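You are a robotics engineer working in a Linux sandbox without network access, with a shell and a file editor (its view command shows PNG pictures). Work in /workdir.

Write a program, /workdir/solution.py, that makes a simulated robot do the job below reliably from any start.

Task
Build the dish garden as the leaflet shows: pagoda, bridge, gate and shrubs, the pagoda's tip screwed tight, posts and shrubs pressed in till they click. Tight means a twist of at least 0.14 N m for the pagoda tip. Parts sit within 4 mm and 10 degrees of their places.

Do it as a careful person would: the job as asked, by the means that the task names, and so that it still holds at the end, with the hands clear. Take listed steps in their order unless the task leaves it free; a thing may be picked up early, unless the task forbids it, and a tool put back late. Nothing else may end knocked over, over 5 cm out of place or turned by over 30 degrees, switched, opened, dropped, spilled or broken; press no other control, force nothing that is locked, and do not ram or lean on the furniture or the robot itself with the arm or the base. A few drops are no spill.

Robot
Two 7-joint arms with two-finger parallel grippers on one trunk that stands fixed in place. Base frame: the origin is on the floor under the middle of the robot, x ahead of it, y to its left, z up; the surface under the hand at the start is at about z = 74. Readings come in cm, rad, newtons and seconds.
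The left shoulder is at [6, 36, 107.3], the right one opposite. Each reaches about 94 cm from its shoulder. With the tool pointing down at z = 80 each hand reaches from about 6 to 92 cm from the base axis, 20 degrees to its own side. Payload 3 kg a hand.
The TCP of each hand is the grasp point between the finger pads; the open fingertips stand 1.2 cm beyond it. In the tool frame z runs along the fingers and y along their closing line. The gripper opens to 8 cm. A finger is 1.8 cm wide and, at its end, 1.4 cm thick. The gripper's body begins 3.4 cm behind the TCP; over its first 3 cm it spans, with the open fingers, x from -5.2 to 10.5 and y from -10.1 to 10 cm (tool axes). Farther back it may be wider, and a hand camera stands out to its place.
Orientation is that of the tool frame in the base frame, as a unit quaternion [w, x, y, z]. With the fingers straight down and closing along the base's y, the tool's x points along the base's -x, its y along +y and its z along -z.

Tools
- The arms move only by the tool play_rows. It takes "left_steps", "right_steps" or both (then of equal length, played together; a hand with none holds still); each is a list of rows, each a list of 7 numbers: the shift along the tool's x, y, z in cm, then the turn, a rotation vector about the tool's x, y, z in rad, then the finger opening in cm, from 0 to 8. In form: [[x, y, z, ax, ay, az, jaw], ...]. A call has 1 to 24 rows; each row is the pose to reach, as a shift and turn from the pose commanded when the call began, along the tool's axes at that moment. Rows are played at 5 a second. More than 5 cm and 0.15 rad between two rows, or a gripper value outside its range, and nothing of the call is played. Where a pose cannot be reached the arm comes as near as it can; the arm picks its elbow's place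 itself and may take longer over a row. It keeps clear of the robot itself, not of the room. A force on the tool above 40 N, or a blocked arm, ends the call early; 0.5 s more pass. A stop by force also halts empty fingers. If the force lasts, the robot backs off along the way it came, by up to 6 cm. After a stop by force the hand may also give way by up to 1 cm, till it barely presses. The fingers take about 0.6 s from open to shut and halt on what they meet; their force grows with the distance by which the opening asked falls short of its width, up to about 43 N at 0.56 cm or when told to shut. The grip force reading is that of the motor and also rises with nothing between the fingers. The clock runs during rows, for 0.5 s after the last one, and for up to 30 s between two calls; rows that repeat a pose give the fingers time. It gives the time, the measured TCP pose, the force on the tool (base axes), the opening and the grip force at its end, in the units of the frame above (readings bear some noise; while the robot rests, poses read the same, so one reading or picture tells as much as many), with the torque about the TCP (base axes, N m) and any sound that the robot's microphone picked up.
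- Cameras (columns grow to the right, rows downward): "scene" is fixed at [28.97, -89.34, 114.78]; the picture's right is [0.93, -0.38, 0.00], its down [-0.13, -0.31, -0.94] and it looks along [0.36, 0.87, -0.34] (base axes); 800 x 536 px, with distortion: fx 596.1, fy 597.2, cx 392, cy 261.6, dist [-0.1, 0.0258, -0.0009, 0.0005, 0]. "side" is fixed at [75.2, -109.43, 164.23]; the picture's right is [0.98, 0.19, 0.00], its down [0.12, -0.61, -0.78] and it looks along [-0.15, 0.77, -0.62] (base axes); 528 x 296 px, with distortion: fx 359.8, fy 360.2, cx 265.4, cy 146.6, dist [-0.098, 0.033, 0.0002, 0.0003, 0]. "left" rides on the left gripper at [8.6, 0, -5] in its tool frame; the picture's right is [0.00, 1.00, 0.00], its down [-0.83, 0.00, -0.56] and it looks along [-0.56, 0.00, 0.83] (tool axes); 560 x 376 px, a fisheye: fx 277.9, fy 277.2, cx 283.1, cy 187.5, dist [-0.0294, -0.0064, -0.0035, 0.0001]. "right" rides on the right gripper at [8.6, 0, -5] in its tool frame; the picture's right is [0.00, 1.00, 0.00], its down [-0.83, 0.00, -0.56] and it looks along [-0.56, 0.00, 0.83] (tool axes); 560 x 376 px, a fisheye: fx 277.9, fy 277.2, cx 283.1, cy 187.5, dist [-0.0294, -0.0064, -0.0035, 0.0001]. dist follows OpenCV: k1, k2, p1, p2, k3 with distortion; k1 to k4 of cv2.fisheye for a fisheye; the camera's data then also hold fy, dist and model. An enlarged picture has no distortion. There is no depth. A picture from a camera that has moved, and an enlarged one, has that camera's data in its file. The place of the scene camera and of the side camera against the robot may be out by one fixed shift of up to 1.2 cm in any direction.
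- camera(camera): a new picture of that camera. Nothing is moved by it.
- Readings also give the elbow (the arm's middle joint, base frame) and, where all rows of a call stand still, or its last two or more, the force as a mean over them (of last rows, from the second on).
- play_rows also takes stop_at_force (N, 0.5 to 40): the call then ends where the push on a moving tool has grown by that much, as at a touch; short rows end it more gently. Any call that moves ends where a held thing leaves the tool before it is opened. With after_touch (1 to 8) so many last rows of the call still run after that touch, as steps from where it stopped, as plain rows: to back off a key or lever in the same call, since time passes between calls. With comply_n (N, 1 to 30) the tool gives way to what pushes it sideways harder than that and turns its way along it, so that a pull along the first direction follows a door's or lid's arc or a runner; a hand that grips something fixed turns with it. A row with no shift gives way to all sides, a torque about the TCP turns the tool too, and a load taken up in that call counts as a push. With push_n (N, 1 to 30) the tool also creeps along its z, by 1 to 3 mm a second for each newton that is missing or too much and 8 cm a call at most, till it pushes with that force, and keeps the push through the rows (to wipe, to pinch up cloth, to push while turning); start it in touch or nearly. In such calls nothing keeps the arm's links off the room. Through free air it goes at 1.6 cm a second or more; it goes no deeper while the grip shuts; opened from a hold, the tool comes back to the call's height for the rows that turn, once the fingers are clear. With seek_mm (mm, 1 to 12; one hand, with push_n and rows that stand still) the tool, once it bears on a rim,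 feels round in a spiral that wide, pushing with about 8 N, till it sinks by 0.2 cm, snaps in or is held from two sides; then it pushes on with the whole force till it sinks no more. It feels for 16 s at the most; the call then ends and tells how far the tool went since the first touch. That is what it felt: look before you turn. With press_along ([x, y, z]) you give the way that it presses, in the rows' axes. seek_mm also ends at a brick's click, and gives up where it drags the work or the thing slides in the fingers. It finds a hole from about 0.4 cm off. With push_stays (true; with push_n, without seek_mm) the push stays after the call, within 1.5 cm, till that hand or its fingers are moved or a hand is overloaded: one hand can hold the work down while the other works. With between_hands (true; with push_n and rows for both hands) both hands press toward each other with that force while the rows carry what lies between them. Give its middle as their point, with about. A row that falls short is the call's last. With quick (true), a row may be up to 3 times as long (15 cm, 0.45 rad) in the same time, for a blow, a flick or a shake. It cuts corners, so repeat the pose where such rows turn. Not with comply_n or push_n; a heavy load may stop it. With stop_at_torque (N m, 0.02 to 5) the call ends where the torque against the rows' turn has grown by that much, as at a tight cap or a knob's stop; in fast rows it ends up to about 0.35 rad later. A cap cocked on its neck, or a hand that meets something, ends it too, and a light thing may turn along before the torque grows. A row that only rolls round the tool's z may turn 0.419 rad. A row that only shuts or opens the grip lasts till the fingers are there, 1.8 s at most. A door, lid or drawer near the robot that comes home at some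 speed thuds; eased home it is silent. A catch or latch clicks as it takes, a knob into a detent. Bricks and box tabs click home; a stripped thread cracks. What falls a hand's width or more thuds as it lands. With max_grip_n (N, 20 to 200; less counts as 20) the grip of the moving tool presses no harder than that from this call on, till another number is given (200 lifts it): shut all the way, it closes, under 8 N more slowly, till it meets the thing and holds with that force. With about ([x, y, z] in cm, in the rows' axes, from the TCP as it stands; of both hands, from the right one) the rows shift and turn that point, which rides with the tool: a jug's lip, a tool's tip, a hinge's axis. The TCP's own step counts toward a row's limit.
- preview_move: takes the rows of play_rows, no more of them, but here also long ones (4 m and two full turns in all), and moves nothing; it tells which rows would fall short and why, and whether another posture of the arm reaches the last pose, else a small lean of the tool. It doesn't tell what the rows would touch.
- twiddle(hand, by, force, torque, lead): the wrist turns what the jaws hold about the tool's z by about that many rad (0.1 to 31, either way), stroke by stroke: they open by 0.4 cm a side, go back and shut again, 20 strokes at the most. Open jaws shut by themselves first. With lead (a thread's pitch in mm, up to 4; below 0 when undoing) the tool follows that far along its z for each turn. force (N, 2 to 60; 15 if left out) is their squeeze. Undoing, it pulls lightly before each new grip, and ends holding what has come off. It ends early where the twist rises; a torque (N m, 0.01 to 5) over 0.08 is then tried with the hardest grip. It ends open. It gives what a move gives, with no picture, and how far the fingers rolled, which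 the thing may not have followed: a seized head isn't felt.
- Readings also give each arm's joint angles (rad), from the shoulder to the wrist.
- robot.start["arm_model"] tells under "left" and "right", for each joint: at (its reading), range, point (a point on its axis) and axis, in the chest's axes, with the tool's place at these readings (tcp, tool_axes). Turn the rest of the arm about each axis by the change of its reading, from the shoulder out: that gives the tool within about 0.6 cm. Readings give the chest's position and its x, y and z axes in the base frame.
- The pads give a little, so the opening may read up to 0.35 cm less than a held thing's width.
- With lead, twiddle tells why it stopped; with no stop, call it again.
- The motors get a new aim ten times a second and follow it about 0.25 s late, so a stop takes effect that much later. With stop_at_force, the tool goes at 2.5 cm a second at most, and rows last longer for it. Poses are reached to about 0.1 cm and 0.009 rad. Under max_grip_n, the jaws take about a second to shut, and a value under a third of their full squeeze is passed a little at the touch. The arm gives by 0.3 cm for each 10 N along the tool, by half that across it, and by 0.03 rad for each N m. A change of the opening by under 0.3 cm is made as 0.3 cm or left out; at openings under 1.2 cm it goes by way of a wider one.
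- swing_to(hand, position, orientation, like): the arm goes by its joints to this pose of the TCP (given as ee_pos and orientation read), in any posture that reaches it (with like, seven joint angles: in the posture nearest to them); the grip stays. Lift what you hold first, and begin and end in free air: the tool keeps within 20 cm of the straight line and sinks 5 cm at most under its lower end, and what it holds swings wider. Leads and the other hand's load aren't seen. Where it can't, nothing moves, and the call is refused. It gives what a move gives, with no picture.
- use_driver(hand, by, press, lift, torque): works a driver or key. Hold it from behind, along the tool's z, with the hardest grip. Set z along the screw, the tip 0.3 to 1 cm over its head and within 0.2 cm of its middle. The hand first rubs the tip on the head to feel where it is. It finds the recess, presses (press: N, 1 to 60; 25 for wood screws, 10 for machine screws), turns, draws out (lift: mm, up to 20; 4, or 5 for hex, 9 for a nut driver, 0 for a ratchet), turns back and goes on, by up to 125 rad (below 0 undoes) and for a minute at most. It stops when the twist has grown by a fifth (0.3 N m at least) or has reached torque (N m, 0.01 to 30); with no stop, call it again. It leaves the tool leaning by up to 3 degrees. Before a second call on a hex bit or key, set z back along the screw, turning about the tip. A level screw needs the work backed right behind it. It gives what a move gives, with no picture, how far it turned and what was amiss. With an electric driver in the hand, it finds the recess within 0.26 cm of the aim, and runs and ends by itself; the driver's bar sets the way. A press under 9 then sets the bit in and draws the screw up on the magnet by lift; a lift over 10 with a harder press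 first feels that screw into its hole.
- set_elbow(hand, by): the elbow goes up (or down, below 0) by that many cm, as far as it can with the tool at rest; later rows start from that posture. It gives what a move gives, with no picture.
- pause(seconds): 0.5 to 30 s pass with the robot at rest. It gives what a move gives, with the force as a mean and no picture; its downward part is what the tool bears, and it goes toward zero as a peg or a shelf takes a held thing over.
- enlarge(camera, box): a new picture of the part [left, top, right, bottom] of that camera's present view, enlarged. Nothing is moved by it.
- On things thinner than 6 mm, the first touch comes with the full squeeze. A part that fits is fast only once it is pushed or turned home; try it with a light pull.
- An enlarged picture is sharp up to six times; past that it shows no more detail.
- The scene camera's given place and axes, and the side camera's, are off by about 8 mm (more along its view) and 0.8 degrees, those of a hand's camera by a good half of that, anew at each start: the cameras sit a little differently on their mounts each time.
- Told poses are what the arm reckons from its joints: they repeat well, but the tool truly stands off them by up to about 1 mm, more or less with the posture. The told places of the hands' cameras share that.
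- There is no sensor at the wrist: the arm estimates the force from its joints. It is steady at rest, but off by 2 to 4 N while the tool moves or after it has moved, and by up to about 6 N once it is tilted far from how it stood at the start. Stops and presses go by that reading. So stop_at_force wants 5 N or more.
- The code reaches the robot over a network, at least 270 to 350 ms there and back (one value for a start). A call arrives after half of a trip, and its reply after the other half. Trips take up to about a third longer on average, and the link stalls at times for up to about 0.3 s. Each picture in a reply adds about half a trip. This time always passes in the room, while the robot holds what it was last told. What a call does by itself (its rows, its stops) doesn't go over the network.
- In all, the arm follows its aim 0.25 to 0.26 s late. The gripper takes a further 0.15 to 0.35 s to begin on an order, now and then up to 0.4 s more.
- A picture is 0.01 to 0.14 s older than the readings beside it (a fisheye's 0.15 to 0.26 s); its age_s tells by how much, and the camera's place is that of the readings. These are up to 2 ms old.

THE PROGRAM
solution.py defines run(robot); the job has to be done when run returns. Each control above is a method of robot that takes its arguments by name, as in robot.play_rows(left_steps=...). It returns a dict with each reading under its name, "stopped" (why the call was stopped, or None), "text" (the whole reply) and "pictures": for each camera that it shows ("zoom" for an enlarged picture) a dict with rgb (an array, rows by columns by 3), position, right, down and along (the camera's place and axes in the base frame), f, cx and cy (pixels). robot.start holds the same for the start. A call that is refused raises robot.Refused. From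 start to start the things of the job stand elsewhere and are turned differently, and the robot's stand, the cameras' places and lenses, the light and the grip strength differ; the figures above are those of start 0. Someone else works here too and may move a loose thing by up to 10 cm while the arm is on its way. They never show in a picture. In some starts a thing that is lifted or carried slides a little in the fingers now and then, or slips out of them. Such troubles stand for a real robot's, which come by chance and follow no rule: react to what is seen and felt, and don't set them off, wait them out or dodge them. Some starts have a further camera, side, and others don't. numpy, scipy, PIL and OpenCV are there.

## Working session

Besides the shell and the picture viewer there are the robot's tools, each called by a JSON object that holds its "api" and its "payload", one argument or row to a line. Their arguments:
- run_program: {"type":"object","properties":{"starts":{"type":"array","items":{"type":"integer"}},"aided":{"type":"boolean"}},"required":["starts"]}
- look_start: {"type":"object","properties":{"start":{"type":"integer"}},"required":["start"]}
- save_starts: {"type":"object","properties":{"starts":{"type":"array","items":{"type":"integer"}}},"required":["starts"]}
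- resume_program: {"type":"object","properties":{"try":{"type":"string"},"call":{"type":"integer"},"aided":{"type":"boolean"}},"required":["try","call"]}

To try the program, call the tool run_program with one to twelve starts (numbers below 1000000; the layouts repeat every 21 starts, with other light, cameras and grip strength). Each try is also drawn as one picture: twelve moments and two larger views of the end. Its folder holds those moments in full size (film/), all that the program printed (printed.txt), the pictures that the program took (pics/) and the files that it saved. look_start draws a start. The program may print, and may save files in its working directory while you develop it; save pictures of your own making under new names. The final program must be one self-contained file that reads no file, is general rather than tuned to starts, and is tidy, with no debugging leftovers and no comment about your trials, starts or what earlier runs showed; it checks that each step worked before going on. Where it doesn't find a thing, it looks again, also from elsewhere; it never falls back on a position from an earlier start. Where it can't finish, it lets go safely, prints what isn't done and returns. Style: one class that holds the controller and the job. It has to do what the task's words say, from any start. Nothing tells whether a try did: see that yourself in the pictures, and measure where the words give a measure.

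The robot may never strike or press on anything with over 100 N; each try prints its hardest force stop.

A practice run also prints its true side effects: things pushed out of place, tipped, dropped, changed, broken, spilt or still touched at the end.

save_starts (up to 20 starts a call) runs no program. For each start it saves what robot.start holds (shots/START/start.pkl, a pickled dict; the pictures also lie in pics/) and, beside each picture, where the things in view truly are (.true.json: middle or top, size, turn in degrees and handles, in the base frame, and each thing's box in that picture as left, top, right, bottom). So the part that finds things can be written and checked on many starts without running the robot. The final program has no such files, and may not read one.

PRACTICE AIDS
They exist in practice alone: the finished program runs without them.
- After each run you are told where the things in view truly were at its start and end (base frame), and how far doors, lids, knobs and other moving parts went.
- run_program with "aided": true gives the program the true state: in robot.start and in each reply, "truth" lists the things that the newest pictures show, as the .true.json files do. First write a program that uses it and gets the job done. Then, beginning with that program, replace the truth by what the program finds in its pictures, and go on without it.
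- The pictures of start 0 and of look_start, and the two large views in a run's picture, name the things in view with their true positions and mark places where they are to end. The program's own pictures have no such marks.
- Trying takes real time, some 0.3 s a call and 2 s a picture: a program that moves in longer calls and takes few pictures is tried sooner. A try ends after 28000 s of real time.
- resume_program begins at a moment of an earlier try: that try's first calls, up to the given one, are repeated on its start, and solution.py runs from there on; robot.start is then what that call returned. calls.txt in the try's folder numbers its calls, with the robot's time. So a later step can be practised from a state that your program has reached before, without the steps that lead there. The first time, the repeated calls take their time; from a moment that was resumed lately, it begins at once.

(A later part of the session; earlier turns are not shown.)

{"api": "run_program", "payload": {
  "starts": [1,2,3,4,5,6],
  "aided": true
}}

```text
start 1: the program ran to its end; ended at 167 s after 65 calls; force stops 0; side effects: none; picture: runs/031_start1/film.png
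truly, at the start (base frame, cm): garden dish middle [69.0, -2.8, 82.4], turned -89.0 degrees; pagoda plinth middle [78.0, -35.0, 75.7], turned -6.0 degrees; large roof middle [68.3, -28.0, 75.0], turned 139.0 degrees; large storey middle [77.9, -43.6, 74.9], turned 61.0 degrees; medium roof middle [60.0, -53.1, 74.9], turned -151.0 degrees; small storey middle [65.4, -41.1, 74.8], turned 113.0 degrees; small roof middle [82.7, -54.6, 74.8], turned 101.0 degrees; bridge railing middle [74.5, 33.0, 78.0], turned -90.0 degrees; bridge railing middle [74.5, 22.0, 78.0], turned -90.0 degrees; bridge deck middle [47.0, -22.8, 75.2], turned -139.0 degrees; gate lintel middle [49.0, 4.8, 74.7], turned -50.0 degrees; pagoda tip middle [44.2, -4.3, 75.1], turned 42.0 degrees; gate post middle [67.5, 31.5, 79.2], turned 90.0 degrees; gate post middle [67.5, 25.5, 79.2], turned 90.0 degrees; green shrub middle [86.3, 45.5, 75.9], turned -161.0 degrees; red shrub middle [54.3, 20.5, 75.9], turned -49.0 degrees
truly, at the end (base frame, cm): garden dish middle [69.0, -2.8, 82.4], turned -89.0 degrees; pagoda plinth middle [78.0, -35.0, 75.7], turned -6.0 degrees; large roof middle [68.3, -28.0, 75.0], turned 139.0 degrees; large storey middle [77.9, -43.6, 74.9], turned 61.0 degrees; medium roof middle [60.0, -53.1, 74.9], turned -151.0 degrees; small storey middle [65.4, -41.1, 74.8], turned 113.0 degrees; small roof middle [82.7, -54.6, 74.8], turned 101.0 degrees; bridge railing middle [74.5, 33.0, 78.0], turned -90.0 degrees; bridge railing middle [74.5, 22.0, 78.0], turned -90.0 degrees; bridge deck middle [47.0, -22.8, 75.2], turned -139.0 degrees; gate lintel middle [49.0, 4.8, 74.7], turned -50.0 degrees; pagoda tip middle [44.2, -4.3, 75.1], turned 42.0 degrees; gate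 post middle [67.5, 31.5, 79.2], turned 90.0 degrees; gate post middle [67.5, 25.5, 79.2], turned 90.0 degrees; green shrub middle [86.3, 45.5, 75.9], turned -161.0 degrees; red shrub middle [54.3, 20.5, 75.9], turned -49.0 degrees
calib 7 share 0.99 [68.96 -2.77 73.99] -89.39 [array([-0.04,  0.2 , -0.34,  0.54, -0.29,  0.26]), array([-0.14,  0.09,  0.13,  0.09,  0.38,  0.07])]
survey t 69.0 dish [ 68.96  -2.77 -89.39] rack [ 75.1   27.53 -90.06] leaflet [ 82.87  -6.03 -89.36] wall 59.5 scene [ 2.17  0.91 -2.17] [-0.61 -0.05  0.68]
    confirm #30 railing 0.82 d [-0.01  0.1   0.  ] 0.0
    confirm #31 railing 0.81 d [-0.05  0.07 -0.  ] 0.1
    confirm #32 post 0.65 d [ 0.    0.07 -0.  ] 18.0
    confirm #33 post 0.69 d [-0.01  0.09  0.  ] 18.3
    ident #36 red shrub 0.85 [54.35 20.59 75.89] tilt 90
    ident #37 green shrub 0.86 [63.98 18.98 76.12] tilt 101
    ident #38 deck 0.99 [ 46.96 -22.78  75.2 ] tilt 0
    ident #39 lintel 0.57 [63.2 13.  78.3] tilt 90
    ident #40 large roof 0.54 [47.69  5.14 76.9 ] tilt 90
    ident #40 medium roof 0.59 [50.8   7.39 76.35] tilt 90
    ident #40 lintel 0.85 [48.98  4.9  74.7 ] tilt 0
    ident #46 tip 0.99 [44.12 -4.28 75.08] tilt 90
    ident #49 plinth 0.99 [ 78.1  -34.99  75.7 ] tilt 0
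    ident #50 large storey 0.99 [ 78.01 -43.66  74.9 ] tilt 0
    ident #51 small storey 1.00 [ 65.46 -41.1   74.8 ] tilt 0
    ident #52 large roof 0.91 [ 68.37 -27.98  75.05] tilt 0
    ident #54 medium roof 0.90 [ 60.02 -53.18  74.95] tilt 0
    ident #58 green shrub 0.88 [86.36 45.54 75.89] tilt 90
    ident #62 small roof 0.58 [50.74  6.63 74.85] tilt 0
    ident #65 small roof 0.91 [ 82.78 -54.62  74.85] tilt 0
  find_parts #65 []
RES plinth 0.99 0.1 0 | large roof 0.91 0.1 0 | large storey 0.99 0.1 0 | medium roof 0.90 0.1 0 | small storey 1.00 0.1 0 | small roof 0.91 0.1 0 | tip 0.99 0.1 90 | deck 0.99 0.0 0 | railing 0.81 0.1 0 | railing 0.82 0.1 0 | red shrub 0.85 0.1 90 | green shrub 0.86 34.7 100 | green shrub 0.88 0.1 90 | post 0.69 0.1 0 | post 0.65 0.1 0 | lintel 0.85 0.1 0
END t 163.9 calls 65 real 264

start 2: the program ran to its end; ended at 173 s after 74 calls; force stops 0; side effects: none; picture: runs/031_start2/film.png
truly, at the start (base frame, cm): garden dish middle [71.0, 2.0, 82.4], turned -90.0 degrees; pagoda plinth middle [76.1, -21.5, 75.7], turned -169.0 degrees; large roof middle [40.0, -13.3, 75.0], turned -158.0 degrees; large storey middle [56.2, -19.8, 74.9], turned -44.0 degrees; medium roof middle [51.1, -5.9, 74.9], turned -145.0 degrees; small storey middle [69.8, -30.4, 74.8], turned 38.0 degrees; small roof middle [87.6, -31.2, 74.8], turned -106.0 degrees; bridge railing middle [74.5, 38.0, 78.0], turned -90.0 degrees; bridge railing middle [74.5, 27.0, 78.0], turned -90.0 degrees; bridge deck middle [56.5, 32.8, 75.2], turned 74.0 degrees; gate lintel middle [51.5, 15.2, 74.7], turned -8.0 degrees; pagoda tip middle [65.7, -16.4, 75.1], turned -164.0 degrees; gate post middle [67.5, 36.5, 79.2], turned 90.0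 degrees; gate post middle [67.5, 30.5, 79.2], turned 90.0 degrees; green shrub middle [66.6, 50.2, 75.9], turned -24.0 degrees; red shrub middle [89.5, 28.6, 75.9], turned 172.0 degrees
truly, at the end (base frame, cm): garden dish middle [71.0, 2.0, 82.4], turned -90.0 degrees; pagoda plinth middle [76.1, -21.5, 75.7], turned -169.0 degrees; large roof middle [40.0, -13.3, 75.0], turned -158.0 degrees; large storey middle [56.2, -19.8, 74.9], turned -44.0 degrees; medium roof middle [51.1, -5.9, 74.9], turned -145.0 degrees; small storey middle [69.8, -30.4, 74.8], turned 38.0 degrees; small roof middle [87.6, -31.2, 74.8], turned -106.0 degrees; bridge railing middle [74.5, 38.0, 78.0], turned -90.0 degrees; bridge railing middle [74.5, 27.0, 78.0], turned -90.0 degrees; bridge deck middle [56.5, 32.8, 75.2], turned 74.0 degrees; gate lintel middle [51.5, 15.2, 74.7], turned -8.0 degrees; pagoda tip middle [65.7, -16.4, 75.1], turned -164.0 degrees; gate post middle [67.5, 36.5, 79.2], turned 90.0 degrees; gate post middle [67.5, 30.5, 79.2], turned 90.0 degrees; green shrub middle [66.6, 50.2, 75.9], turned -24.0 degrees; red shrub middle [89.5, 28.6, 75.9], turned 172.0 degrees
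calib 6 share 0.82 [71.04  2.1  74.  ] -89.75 [array([ 0.36, -0.51, -0.23, -0.65, -0.01, -0.17]), array([ 0.25, -0.11,  0.22, -0.17,  0.19,  0.12])]
survey t 64.4 dish [ 71.04   2.1  -89.75] rack [ 75.44  32.08 -90.66] leaflet [ 84.76  -1.49 -89.7 ] wall 64.0 scene [-0.78  0.09  0.23] [ 0.57 -0.28 -0.53]
    confirm #28 railing 0.61 d [-0.22  0.71 -0.  ] 0.7
    confirm #29 railing 0.62 d [-0.3   0.35 -0.  ] 0.2
    confirm #30 post 0.56 d [-0.13  0.57 -0.  ] 19.0
    confirm #31 post 0.55 d [-0.17  0.35 -0.  ] 17.2
    ident #35 green shrub 0.91 [66.92 49.39 75.89] tilt 90
    ident #36 railing 0.71 [74.48 37.54 78.03] tilt 0
    ident #37 railing 0.65 [74.43 26.84 78.03] tilt 0
    ident #38 large storey 0.50 [68.98 37.16 77.5 ] tilt 90
    ident #38 small storey 0.59 [69.91 38.19 77.1 ] tilt 90
    ident #39 large storey 0.86 [ 56.35 -18.67  74.9 ] tilt 0
    ident #39 small storey 0.47 [ 56.89 -17.85  75.15] tilt 90
    ident #40 small storey 0.55 [69.84 31.65 77.1 ] tilt 90
    ident #41 deck 0.87 [56.96 32.72 75.2 ] tilt 0
    ident #43 large roof 0.92 [ 40.7  -12.15  75.05] tilt 0
    ident #44 medium roof 0.47 [52.16 18.37 76.35] tilt 90
    ident #44 lintel 0.95 [51.96 15.63 74.7 ] tilt 0
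    ident #45 medium roof 0.75 [51.61 -5.02 74.95] tilt 0
    ident #46 small roof 0.46 [76.76 17.18 75.8 ] tilt 90
    ident #53 tip 0.83 [ 65.71 -15.5   75.08] tilt 90
    ident #56 plinth 1.00 [ 76.19 -21.44  75.7 ] tilt 0
    ident #57 small storey 1.00 [ 69.87 -30.34  74.8 ] tilt 0
    ident #61 small roof 0.93 [ 87.71 -31.09  74.85] tilt 0
    ident #64 red shrub 0.81 [89.55 28.82 75.89] tilt 90
    ident #66 railing 0.72 [74.75 38.17 78.03] tilt 0
    ident #67 railing 0.72 [74.68 27.49 78.03] tilt 0
  find_parts #74 [('railing', np.float64(0.72)), ('green shrub', np.float64(0.44)), ('post', np.float64(0.55)), ('post', np.float64(0.56))]
RES plinth 1.00 0.1 0 | large roof 0.92 1.3 0 | large storey 0.86 1.1 0 | medium roof 0.75 1.0 0 | small storey 1.00 0.1 0 | small roof 0.93 0.2 0 | tip 0.83 0.9 90 | deck 0.87 0.5 0 | railing 0.72 0.3 0 | railing 0.72 0.5 0 | red shrub 0.81 0.2 89 | green shrub 0.44 31.8 89 | green shrub 0.91 0.9 90 | post 0.55 0.2 0 | post 0.56 0.3 0 | lintel 0.95 0.6 0
END t 168.4 calls 74 real 276

start 3: the program ran to its end; ended at 170 s after 63 calls; force stops 0; side effects: none; picture: runs/031_start3/film.png
truly, at the start (base frame, cm): garden dish middle [60.0, 1.0, 82.4], turned 178.0 degrees; pagoda plinth middle [91.5, -28.4, 75.7], turned -115.0 degrees; large roof middle [82.7, -40.3, 75.0], turned -90.0 degrees; large storey middle [64.4, -14.4, 74.9], turned 123.0 degrees; medium roof middle [73.6, -25.5, 74.9], turned -20.0 degrees; small storey middle [65.7, -26.9, 74.8], turned -104.0 degrees; small roof middle [52.0, -19.4, 74.8], turned -61.0 degrees; bridge railing middle [76.4, 41.1, 78.0], turned -68.0 degrees; bridge railing middle [80.4, 30.9, 78.0], turned -68.0 degrees; bridge deck middle [53.9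, -31.0, 75.2], turned 88.0 degrees; gate lintel middle [51.4, 24.6, 74.7], turned -126.0 degrees; pagoda tip middle [73.7, -13.7, 75.1], turned -178.0 degrees; gate post middle [70.4, 37.2, 79.2], turned 112.0 degrees; gate post middle [72.6, 31.6, 79.2], turned 112.0 degrees; green shrub middle [53.1, 37.4, 75.9], turned -67.0 degrees; red shrub middle [71.8, 24.3, 76.3], turned -81.0 degrees
truly, at the end (base frame, cm): garden dish middle [60.0, 1.0, 82.4], turned 178.0 degrees; pagoda plinth middle [91.5, -28.4, 75.7], turned -115.0 degrees; large roof middle [82.7, -40.3, 75.0], turned -90.0 degrees; large storey middle [64.4, -14.4, 74.9], turned 123.0 degrees; medium roof middle [73.6, -25.5, 74.9], turned -20.0 degrees; small storey middle [65.7, -26.9, 74.8], turned -104.0 degrees; small roof middle [52.0, -19.4, 74.8], turned -61.0 degrees; bridge railing middle [76.4, 41.1, 78.0], turned -68.0 degrees; bridge railing middle [80.4, 30.9, 78.0], turned -68.0 degrees; bridge deck middle [53.9, -31.0, 75.2], turned 88.0 degrees; gate lintel middle [51.4, 24.6, 74.7], turned -126.0 degrees; pagoda tip middle [73.7, -13.7, 75.1], turned -178.0 degrees; gate post middle [70.4, 37.2, 79.2], turned 112.0 degrees; gate post middle [72.6, 31.6, 79.2], turned 112.0 degrees; green shrub middle [53.1, 37.4, 75.9], turned -67.0 degrees; red shrub middle [71.8, 24.3, 76.3], turned -81.0 degrees
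calib 8 share 0.88 [60.15  1.04 74.  ] 177.66 [array([ 0.11,  0.1 , -0.16,  0.04,  0.04, -0.23]), array([0.25, 0.3 , 0.1 , 0.11, 0.37, 0.17])]
survey t 73.3 dish [ 60.15   1.04 177.66] rack [ 79.12  36.23 -68.43] leaflet [ 85.55  -0.9  -90.37] wall 64.5 scene [ 0.16  0.95 -2.48] [-0.42 -0.58  0.28]
    confirm #32 railing 0.82 d [-0.06  0.04 -0.  ] 0.1
    confirm #33 railing 0.79 d [-0.08  0.03 -0.  ] 0.1
    confirm #34 post 0.66 d [0.01 0.03 0.  ] 0.8
    confirm #35 post 0.67 d [-0.01  0.04  0.  ] 18.1
    ident #38 red shrub 0.85 [72.16 24.41 76.12] tilt 101
    ident #39 green shrub 0.97 [53.2  37.39 75.89] tilt 90
    ident #40 large storey 1.00 [ 64.54 -14.43  74.9 ] tilt 0
    ident #41 lintel 0.65 [60.34 11.43 75.  ] tilt 90
    ident #42 medium roof 0.52 [53.5  23.06 76.35] tilt 90
    ident #42 lintel 0.99 [51.47 24.59 74.7 ] tilt 0
    ident #43 medium roof 0.47 [ 52.2  -17.51  76.35] tilt 90
    ident #43 small roof 0.94 [ 52.13 -19.4   74.85] tilt 0
    ident #51 tip 0.96 [ 73.91 -13.71  75.08] tilt 90
    ident #54 small storey 0.95 [ 65.57 -27.38  74.8 ] tilt 0
    ident #55 deck 0.79 [ 53.45 -31.38  75.2 ] tilt 0
    ident #56 large roof 0.48 [ 71.88 -24.65  76.9 ] tilt 90
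    ident #56 medium roof 0.77 [ 73.7  -25.82  74.95] tilt 0
    ident #57 large roof 0.82 [ 83.02 -41.    75.05] tilt 0
    ident #60 green shrub 0.86 [92.42 35.74 75.89] tilt 90
    ident #63 plinth 0.88 [ 91.56 -28.39  75.7 ] tilt 0
  find_parts #63 []
RES plinth 0.88 0.1 0 | large roof 0.82 0.8 0 | large storey 1.00 0.1 0 | medium roof 0.77 0.3 0 | small storey 0.95 0.5 0 | small roof 0.94 0.1 0 | tip 0.96 0.2 90 | deck 0.79 0.6 0 | railing 0.79 0.0 0 | railing 0.82 0.1 0 | red shrub 0.85 0.4 101 | green shrub 0.97 0.1 90 | green shrub 0.86 39.4 90 | post 0.67 0.1 0 | post 0.66 0.2 0 | lintel 0.99 0.1 0
END t 166.8 calls 63 real 264

start 4: the program ran to its end; ended at 176 s after 69 calls; force stops 0; side effects: none; picture: runs/031_start4/film.png
truly, at the start (base frame, cm): garden dish middle [68.5, 3.6, 82.4], turned -83.0 degrees; pagoda plinth middle [52.6, -37.5, 75.7], turned -32.0 degrees; large roof middle [78.6, -25.3, 75.0], turned 115.0 degrees; large storey middle [51.8, -23.1, 74.9], turned -42.0 degrees; medium roof middle [67.8, -29.5, 74.9], turned -96.0 degrees; small storey middle [57.6, -20.9, 74.8], turned 0.0 degrees; small roof middle [72.3, -37.7, 74.8], turned 148.0 degrees; bridge railing middle [71.9, 41.1, 78.0], turned -81.0 degrees; bridge railing middle [73.5, 30.2, 78.0], turned -81.0 degrees; bridge deck middle [49.3, -9.1, 75.2], turned -83.0 degrees; gate lintel middle [42.7, 3.5, 74.7], turned 3.0 degrees; pagoda tip middle [91.0, -26.9, 75.1], turned -90.0 degrees; gate post middle [65.2, 38.6, 79.2], turned 99.0 degrees; gate post middle [66.1, 32.6, 79.2], turned 99.0 degrees; green shrub middle [48.5, 23.2, 75.9], turned 165.0 degrees; red shrub middle [94.3, 29.2, 75.9], turned -16.0 degrees
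truly, at the end (base frame, cm): garden dish middle [68.5, 3.6, 82.4], turned -83.0 degrees; pagoda plinth middle [52.6, -37.5, 75.7], turned -32.0 degrees; large roof middle [78.6, -25.3, 75.0], turned 115.0 degrees; large storey middle [51.8, -23.1, 74.9], turned -42.0 degrees; medium roof middle [67.8, -29.5, 74.9], turned -96.0 degrees; small storey middle [57.6, -20.9, 74.8], turned 0.0 degrees; small roof middle [72.3, -37.7, 74.8], turned 148.0 degrees; bridge railing middle [71.9, 41.1, 78.0], turned -81.0 degrees; bridge railing middle [73.5, 30.2, 78.0], turned -81.0 degrees; bridge deck middle [49.3, -9.1, 75.2], turned -83.0 degrees; gate lintel middle [42.7, 3.5, 74.7], turned 3.0 degrees; pagoda tip middle [91.0, -26.9, 75.1], turned -90.0 degrees; gate post middle [65.2, 38.6, 79.2], turned 99.0 degrees; gate post middle [66.1, 32.6, 79.2], turned 99.0 degrees; green shrub middle [48.5, 23.2, 75.9], turned 165.0 degrees; red shrub middle [94.3, 29.2, 75.9], turned -16.0 degrees
calib 7 share 0.99 [68.52  3.59 73.98] -82.92 [array([ 0.24,  0.6 ,  0.  ,  0.22, -0.42,  0.09]), array([ 0.08, -0.01, -0.07,  0.24, -0.17, -0.2 ])]
survey t 70.5 dish [ 68.52   3.59 -82.92] rack [ 73.16  35.59 -81.56] leaflet [ 85.33  -0.97 -90.37] wall 64.5 scene [-0.6   0.3   1.04] [0.26 0.17 0.09]
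    confirm #30 railing 0.79 d [0.18 0.14 0.  ] 0.1
    confirm #31 railing 0.79 d [ 0.15  0.11 -0.  ] 0.1
    confirm #32 post 0.67 d [0.22 0.1  0.  ] 18.6
    confirm #33 post 0.66 d [0.2  0.11 0.  ] 0.6
    ident #36 green shrub 0.91 [48.56 23.08 75.89] tilt 90
    ident #37 plinth 0.46 [ 51.75 -21.62  75.7 ] tilt 0
    ident #37 large storey 1.00 [ 51.86 -23.23  74.9 ] tilt 0
    ident #37 small storey 0.46 [ 52.5  -22.37  75.15] tilt 90
    ident #38 small storey 0.94 [ 57.6  -21.04  74.8 ] tilt 0
    ident #39 deck 1.00 [49.33 -9.21 75.2 ] tilt 0
    ident #40 lintel 0.59 [63.74 18.72 75.  ] tilt 90
    ident #41 lintel 0.97 [42.73  3.48 74.7 ] tilt 0
    ident #50 plinth 0.98 [ 52.51 -37.59  75.7 ] tilt 0
    ident #52 large roof 0.93 [ 78.65 -25.45  75.05] tilt 0
    ident #53 medium roof 0.93 [ 67.81 -29.59  74.95] tilt 0
    ident #54 small roof 0.91 [ 72.3  -37.86  74.85] tilt 0
    ident #61 red shrub 0.77 [94.35 29.21 75.89] tilt 90
    ident #62 green shrub 0.94 [94.4  42.29 75.89] tilt 90
    ident #69 tip 0.94 [ 90.99 -26.91  75.08] tilt 90
  find_parts #69 []
RES plinth 0.98 0.1 0 | large roof 0.93 0.2 0 | large storey 1.00 0.1 0 | medium roof 0.93 0.1 0 | small storey 0.94 0.1 0 | small roof 0.91 0.2 0 | tip 0.94 0.0 89 | deck 1.00 0.1 0 | railing 0.79 0.1 0 | railing 0.79 0.0 0 | red shrub 0.77 0.1 89 | green shrub 0.91 0.1 89 | green shrub 0.94 49.7 90 | post 0.66 0.1 0 | post 0.67 0.0 0 | lintel 0.97 0.0 0
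END t 172.5 calls 69 real 265

start 5: the program ran to its end; ended at 154 s after 65 calls; force stops 0; side effects: none; picture: runs/031_start5/film.png
truly, at the start (base frame, cm): garden dish middle [71.7, -9.9, 82.4], turned -88.0 degrees; pagoda plinth middle [51.3, -28.9, 75.7], turned 89.0 degrees; large roof middle [79.5, -59.3, 75.0], turned -92.0 degrees; large storey middle [91.0, -40.2, 74.9], turned -10.0 degrees; medium roof middle [72.2, -37.9, 74.9], turned -107.0 degrees; small storey middle [49.2, -44.0, 74.8], turned -23.0 degrees; small roof middle [70.0, -51.4, 74.8], turned 34.0 degrees; bridge railing middle [74.5, 28.0, 78.0], turned -90.0 degrees; bridge railing middle [74.5, 17.0, 78.0], turned -90.0 degrees; bridge deck middle [52.0, -16.6, 75.2], turned 66.0 degrees; gate lintel middle [47.7, 15.6, 74.7], turned -91.0 degrees; pagoda tip middle [48.2, 3.2, 75.1], turned 4.0 degrees; gate post middle [67.5, 26.5, 79.2], turned 90.0 degrees; gate post middle [67.5, 20.5, 79.2], turned 90.0 degrees; green shrub middle [71.9, 42.9, 75.9], turned -91.0 degrees; red shrub middle [81.0, 39.0, 75.9], turned 60.0 degrees
truly, at the end (base frame, cm): garden dish middle [71.7, -9.9, 82.4], turned -88.0 degrees; pagoda plinth middle [51.3, -28.9, 75.7], turned 89.0 degrees; large roof middle [79.5, -59.3, 75.0], turned -92.0 degrees; large storey middle [91.0, -40.2, 74.9], turned -10.0 degrees; medium roof middle [72.2, -37.9, 74.9], turned -107.0 degrees; small storey middle [49.2, -44.0, 74.8], turned -23.0 degrees; small roof middle [70.0, -51.4, 74.8], turned 34.0 degrees; bridge railing middle [74.5, 28.0, 78.0], turned -90.0 degrees; bridge railing middle [74.5, 17.0, 78.0], turned -90.0 degrees; bridge deck middle [52.0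, -16.6, 75.2], turned 66.0 degrees; gate lintel middle [47.7, 15.6, 74.7], turned -91.0 degrees; pagoda tip middle [48.2, 3.2, 75.1], turned 4.0 degrees; gate post middle [67.5, 26.5, 79.2], turned 90.0 degrees; gate post middle [67.5, 20.5, 79.2], turned 90.0 degrees; green shrub middle [71.9, 42.9, 75.9], turned -91.0 degrees; red shrub middle [81.0, 39.0, 75.9], turned 60.0 degrees
calib 6 share 0.99 [71.58 -9.92 74.  ] -88.12 [array([-0.44, -0.04,  0.47, -0.36, -0.01, -0.56]), array([-0.04,  0.04,  0.52, -0.17, -0.24,  0.1 ])]
survey t 63.4 dish [ 71.58  -9.92 -88.12] rack [ 75.    22.26 -90.09] leaflet [ 84.28 -12.58 -87.64] wall 54.5 scene [ 1.23 -0.32  1.55] [0.59 0.11 0.61]
    confirm #28 railing 0.78 d [-0.07  0.11 -0.  ] 0.1
    confirm #29 railing 0.77 d [-0.06  0.1   0.  ] 0.0
    confirm #30 post 0.68 d [-0.01  0.07  0.  ] 12.3
    confirm #31 post 0.68 d [-0.01  0.1   0.  ] 17.7
    ident #34 red shrub 0.74 [81.03 38.96 75.89] tilt 90
    ident #35 green shrub 0.93 [71.91 42.9  75.89] tilt 90
    ident #36 deck 1.00 [ 51.83 -16.67  75.2 ] tilt 0
    ident #37 lintel 0.81 [65.86  6.02 78.3 ] tilt 90
    ident #39 large roof 0.49 [49.39 15.86 76.9 ] tilt 90
    ident #45 tip 0.86 [48.08  3.08 75.08] tilt 90
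    ident #48 plinth 0.99 [ 51.22 -28.92  75.7 ] tilt 0
    ident #49 small storey 0.98 [ 49.13 -44.11  74.8 ] tilt 0
    ident #52 medium roof 0.95 [ 72.18 -37.97  74.95] tilt 0
    ident #53 small roof 0.97 [ 69.94 -51.44  74.85] tilt 0
    ident #57 green shrub 0.78 [86.18 18.21 76.12] tilt 101
    ident #64 large storey 1.00 [ 91.06 -40.23  74.9 ] tilt 0
    ident #65 large roof 0.95 [ 79.51 -59.28  75.05] tilt 0
  find_parts #65 []
RES plinth 0.99 0.1 0 | large roof 0.95 0.0 0 | large storey 1.00 0.1 0 | medium roof 0.95 0.1 0 | small storey 0.98 0.1 0 | small roof 0.97 0.1 0 | tip 0.86 0.2 90 | deck 1.00 0.2 0 | railing 0.77 0.2 0 | railing 0.78 0.3 0 | red shrub 0.74 0.1 89 | green shrub 0.93 0.0 90 | green shrub 0.78 28.5 100 | post 0.68 0.2 0 | post 0.68 0.2 0 | lintel 0.81 20.5 89
END t 150.4 calls 65 real 247

start 6: the program ran to its end; ended at 147 s after 57 calls; force stops 0; side effects: none; picture: runs/031_start6/film.png
truly, at the start (base frame, cm): garden dish middle [71.0, -1.2, 82.4], turned -89.0 degrees; pagoda plinth middle [70.1, -44.9, 75.7], turned 112.0 degrees; large roof middle [44.7, -39.5, 75.0], turned -86.0 degrees; large storey middle [75.4, -31.0, 74.9], turned -108.0 degrees; medium roof middle [63.7, -31.2, 74.9], turned 16.0 degrees; small storey middle [71.9, -37.7, 74.8], turned -122.0 degrees; small roof middle [78.3, -37.2, 74.8], turned 155.0 degrees; bridge railing middle [74.5, 33.0, 78.0], turned -90.0 degrees; bridge railing middle [74.5, 22.0, 78.0], turned -90.0 degrees; bridge deck middle [48.9, -22.2, 75.2], turned -119.0 degrees; gate lintel middle [78.4, 47.6, 74.7], turned -110.0 degrees; pagoda tip middle [59.6, -23.0, 75.1], turned -143.0 degrees; gate post middle [67.5, 31.5, 79.2], turned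 90.0 degrees; gate post middle [67.5, 25.5, 79.2], turned 90.0 degrees; green shrub middle [90.3, 21.4, 75.9], turned 164.0 degrees; red shrub middle [54.9, 23.9, 75.9], turned -1.0 degrees
truly, at the end (base frame, cm): garden dish middle [71.0, -1.2, 82.4], turned -89.0 degrees; pagoda plinth middle [70.1, -44.9, 75.7], turned 112.0 degrees; large roof middle [44.7, -39.5, 75.0], turned -86.0 degrees; large storey middle [75.4, -31.0, 74.9], turned -108.0 degrees; medium roof middle [63.7, -31.2, 74.9], turned 16.0 degrees; small storey middle [71.9, -37.7, 74.8], turned -122.0 degrees; small roof middle [78.3, -37.2, 74.8], turned 155.0 degrees; bridge railing middle [74.5, 33.0, 78.0], turned -90.0 degrees; bridge railing middle [74.5, 22.0, 78.0], turned -90.0 degrees; bridge deck middle [48.9, -22.2, 75.2], turned -119.0 degrees; gate lintel middle [78.4, 47.6, 74.7], turned -110.0 degrees; pagoda tip middle [59.6, -23.0, 75.1], turned -143.0 degrees; gate post middle [67.5, 31.5, 79.2], turned 90.0 degrees; gate post middle [67.5, 25.5, 79.2], turned 90.0 degrees; green shrub middle [90.3, 21.4, 75.9], turned 164.0 degrees; red shrub middle [54.9, 23.9, 75.9], turned -1.0 degrees
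calib 6 share 0.99 [70.92 -1.18 74.  ] -88.58 [array([ 0.22,  0.14,  0.7 , -0.31,  0.25,  0.24]), array([ 0.14,  0.15,  0.33,  0.23, -0.33, -0.31])]
survey t 66.0 dish [ 70.92  -1.18 -88.58] rack [ 75.07  27.43 -89.94] leaflet [ 85.33  -5.99 -89.96] wall 59.5 scene [0.69 0.47 0.23] [-0.09  0.25  0.07]
    confirm #28 railing 0.78 d [-0.08  0.15  0.  ] 0.1
    confirm #29 railing 0.81 d [-0.1   0.15 -0.  ] 0.1
    confirm #30 post 0.68 d [-0.04  0.15  0.  ] 17.8
    confirm #31 post 0.66 d [-0.04  0.18  0.  ] 5.9
    ident #34 red shrub 0.88 [54.8  23.94 75.89] tilt 90
    ident #35 green shrub 0.89 [48.64 24.52 75.89] tilt 90
    ident #36 deck 1.00 [ 48.77 -22.36  75.2 ] tilt 0
    ident #37 lintel 0.56 [66.19 14.1  75.  ] tilt 90
    ident #38 lintel 1.00 [78.37 47.62 74.7 ] tilt 0
    ident #47 plinth 1.00 [ 70.12 -44.89  75.7 ] tilt 0
    ident #48 large storey 1.00 [ 75.46 -30.92  74.9 ] tilt 0
    ident #49 small storey 1.00 [ 71.98 -37.68  74.8 ] tilt 0
    ident #51 large roof 0.92 [ 44.74 -39.45  75.05] tilt 0
    ident #52 medium roof 0.93 [ 63.69 -31.15  74.95] tilt 0
    ident #53 small roof 0.94 [ 78.41 -37.14  74.85] tilt 0
    ident #54 tip 0.96 [ 59.6  -23.    75.08] tilt 90
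    ident #57 green shrub 0.84 [90.34 21.26 75.89] tilt 90
  find_parts #57 []
RES plinth 1.00 0.0 0 | large roof 0.92 0.1 0 | large storey 1.00 0.1 0 | medium roof 0.93 0.1 0 | small storey 1.00 0.1 0 | small roof 0.94 0.1 0 | tip 0.96 0.0 90 | deck 1.00 0.2 0 | railing 0.81 0.2 0 | railing 0.78 0.2 0 | red shrub 0.88 0.1 89 | green shrub 0.89 41.8 89 | green shrub 0.84 0.1 90 | post 0.66 0.2 0 | post 0.68 0.1 0 | lintel 1.00 0.0 0
END t 143.8 calls 57 real 229
```

```bash
cd /workdir && grep -h "calib\|survey\|RES\|END\|find_parts\|Error\|LAG\|UNW" runs/031_*/printed.txt | cut -c1-420
```

```text
calib 7 share 0.99 [68.96 -2.77 73.99] -89.39 [array([-0.04,  0.2 , -0.34,  0.54, -0.29,  0.26]), array([-0.14,  0.09,  0.13,  0.09,  0.38,  0.07])]
survey t 69.0 dish [ 68.96  -2.77 -89.39] rack [ 75.1   27.53 -90.06] leaflet [ 82.87  -6.03 -89.36] wall 59.5 scene [ 2.17  0.91 -2.17] [-0.61 -0.05  0.68]
  find_parts #65 []
RES plinth 0.99 0.1 0 | large roof 0.91 0.1 0 | large storey 0.99 0.1 0 | medium roof 0.90 0.1 0 | small storey 1.00 0.1 0 | small roof 0.91 0.1 0 | tip 0.99 0.1 90 | deck 0.99 0.0 0 | railing 0.81 0.1 0 | railing 0.82 0.1 0 | red shrub 0.85 0.1 90 | green shrub 0.86 34.7 100 | green shrub 0.88 0.1 90 | post 0.69 0.1 0 | post 0.65 0.1 0 | lintel 0.85 0.1 0
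END t 163.9 calls 65 real 264
calib 6 share 0.82 [71.04  2.1  74.  ] -89.75 [array([ 0.36, -0.51, -0.23, -0.65, -0.01, -0.17]), array([ 0.25, -0.11,  0.22, -0.17,  0.19,  0.12])]
survey t 64.4 dish [ 71.04   2.1  -89.75] rack [ 75.44  32.08 -90.66] leaflet [ 84.76  -1.49 -89.7 ] wall 64.0 scene [-0.78  0.09  0.23] [ 0.57 -0.28 -0.53]
  find_parts #74 [('railing', np.float64(0.72)), ('green shrub', np.float64(0.44)), ('post', np.float64(0.55)), ('post', np.float64(0.56))]
RES plinth 1.00 0.1 0 | large roof 0.92 1.3 0 | large storey 0.86 1.1 0 | medium roof 0.75 1.0 0 | small storey 1.00 0.1 0 | small roof 0.93 0.2 0 | tip 0.83 0.9 90 | deck 0.87 0.5 0 | railing 0.72 0.3 0 | railing 0.72 0.5 0 | red shrub 0.81 0.2 89 | green shrub 0.44 31.8 89 | green shrub 0.91 0.9 90 | post 0.55 0.2 0 | post 0.56 0.3 0 | lintel 0.95 0.6 0
END t 168.4 calls 74 real 276
calib 8 share 0.88 [60.15  1.04 74.  ] 177.66 [array([ 0.11,  0.1 , -0.16,  0.04,  0.04, -0.23]), array([0.25, 0.3 , 0.1 , 0.11, 0.37, 0.17])]
survey t 73.3 dish [ 60.15   1.04 177.66] rack [ 79.12  36.23 -68.43] leaflet [ 85.55  -0.9  -90.37] wall 64.5 scene [ 0.16  0.95 -2.48] [-0.42 -0.58  0.28]
  find_parts #63 []
RES plinth 0.88 0.1 0 | large roof 0.82 0.8 0 | large storey 1.00 0.1 0 | medium roof 0.77 0.3 0 | small storey 0.95 0.5 0 | small roof 0.94 0.1 0 | tip 0.96 0.2 90 | deck 0.79 0.6 0 | railing 0.79 0.0 0 | railing 0.82 0.1 0 | red shrub 0.85 0.4 101 | green shrub 0.97 0.1 90 | green shrub 0.86 39.4 90 | post 0.67 0.1 0 | post 0.66 0.2 0 | lintel 0.99 0.1 0
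END t 166.8 calls 63 real 264
calib 7 share 0.99 [68.52  3.59 73.98] -82.92 [array([ 0.24,  0.6 ,  0.  ,  0.22, -0.42,  0.09]), array([ 0.08, -0.01, -0.07,  0.24, -0.17, -0.2 ])]
survey t 70.5 dish [ 68.52   3.59 -82.92] rack [ 73.16  35.59 -81.56] leaflet [ 85.33  -0.97 -90.37] wall 64.5 scene [-0.6   0.3   1.04] [0.26 0.17 0.09]
  find_parts #69 []
RES plinth 0.98 0.1 0 | large roof 0.93 0.2 0 | large storey 1.00 0.1 0 | medium roof 0.93 0.1 0 | small storey 0.94 0.1 0 | small roof 0.91 0.2 0 | tip 0.94 0.0 89 | deck 1.00 0.1 0 | railing 0.79 0.1 0 | railing 0.79 0.0 0 | red shrub 0.77 0.1 89 | green shrub 0.91 0.1 89 | green shrub 0.94 49.7 90 | post 0.66 0.1 0 | post 0.67 0.0 0 | lintel 0.97 0.0 0
END t 172.5 calls 69 real 265
calib 6 share 0.99 [71.58 -9.92 74.  ] -88.12 [array([-0.44, -0.04,  0.47, -0.36, -0.01, -0.56]), array([-0.04,  0.04,  0.52, -0.17, -0.24,  0.1 ])]
survey t 63.4 dish [ 71.58  -9.92 -88.12] rack [ 75.    22.26 -90.09] leaflet [ 84.28 -12.58 -87.64] wall 54.5 scene [ 1.23 -0.32  1.55] [0.59 0.11 0.61]
  find_parts #65 []
RES plinth 0.99 0.1 0 | large roof 0.95 0.0 0 | large storey 1.00 0.1 0 | medium roof 0.95 0.1 0 | small storey 0.98 0.1 0 | small roof 0.97 0.1 0 | tip 0.86 0.2 90 | deck 1.00 0.2 0 | railing 0.77 0.2 0 | railing 0.78 0.3 0 | red shrub 0.74 0.1 89 | green shrub 0.93 0.0 90 | green shrub 0.78 28.5 100 | post 0.68 0.2 0 | post 0.68 0.2 0 | lintel 0.81 20.5 89
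END t 150.4 calls 65 real 247
calib 6 share 0.99 [70.92 -1.18 74.  ] -88.58 [array([ 0.22,  0.14,  0.7 , -0.31,  0.25,  0.24]), array([ 0.14,  0.15,  0.33,  0.23, -0.33, -0.31])]
survey t 66.0 dish [ 70.92  -1.18 -88.58] rack [ 75.07  27.43 -89.94] leaflet [ 85.33  -5.99 -89.96] wall 59.5 scene [0.69 0.47 0.23] [-0.09  0.25  0.07]
  find_parts #57 []
RES plinth 1.00 0.0 0 | large roof 0.92 0.1 0 | large storey 1.00 0.1 0 | medium roof 0.93 0.1 0 | small storey 1.00 0.1 0 | small roof 0.94 0.1 0 | tip 0.96 0.0 90 | deck 1.00 0.2 0 | railing 0.81 0.2 0 | railing 0.78 0.2 0 | red shrub 0.88 0.1 89 | green shrub 0.89 41.8 89 | green shrub 0.84 0.1 90 | post 0.66 0.2 0 | post 0.68 0.1 0 | lintel 1.00 0.0 0
END t 143.8 calls 57 real 229
```

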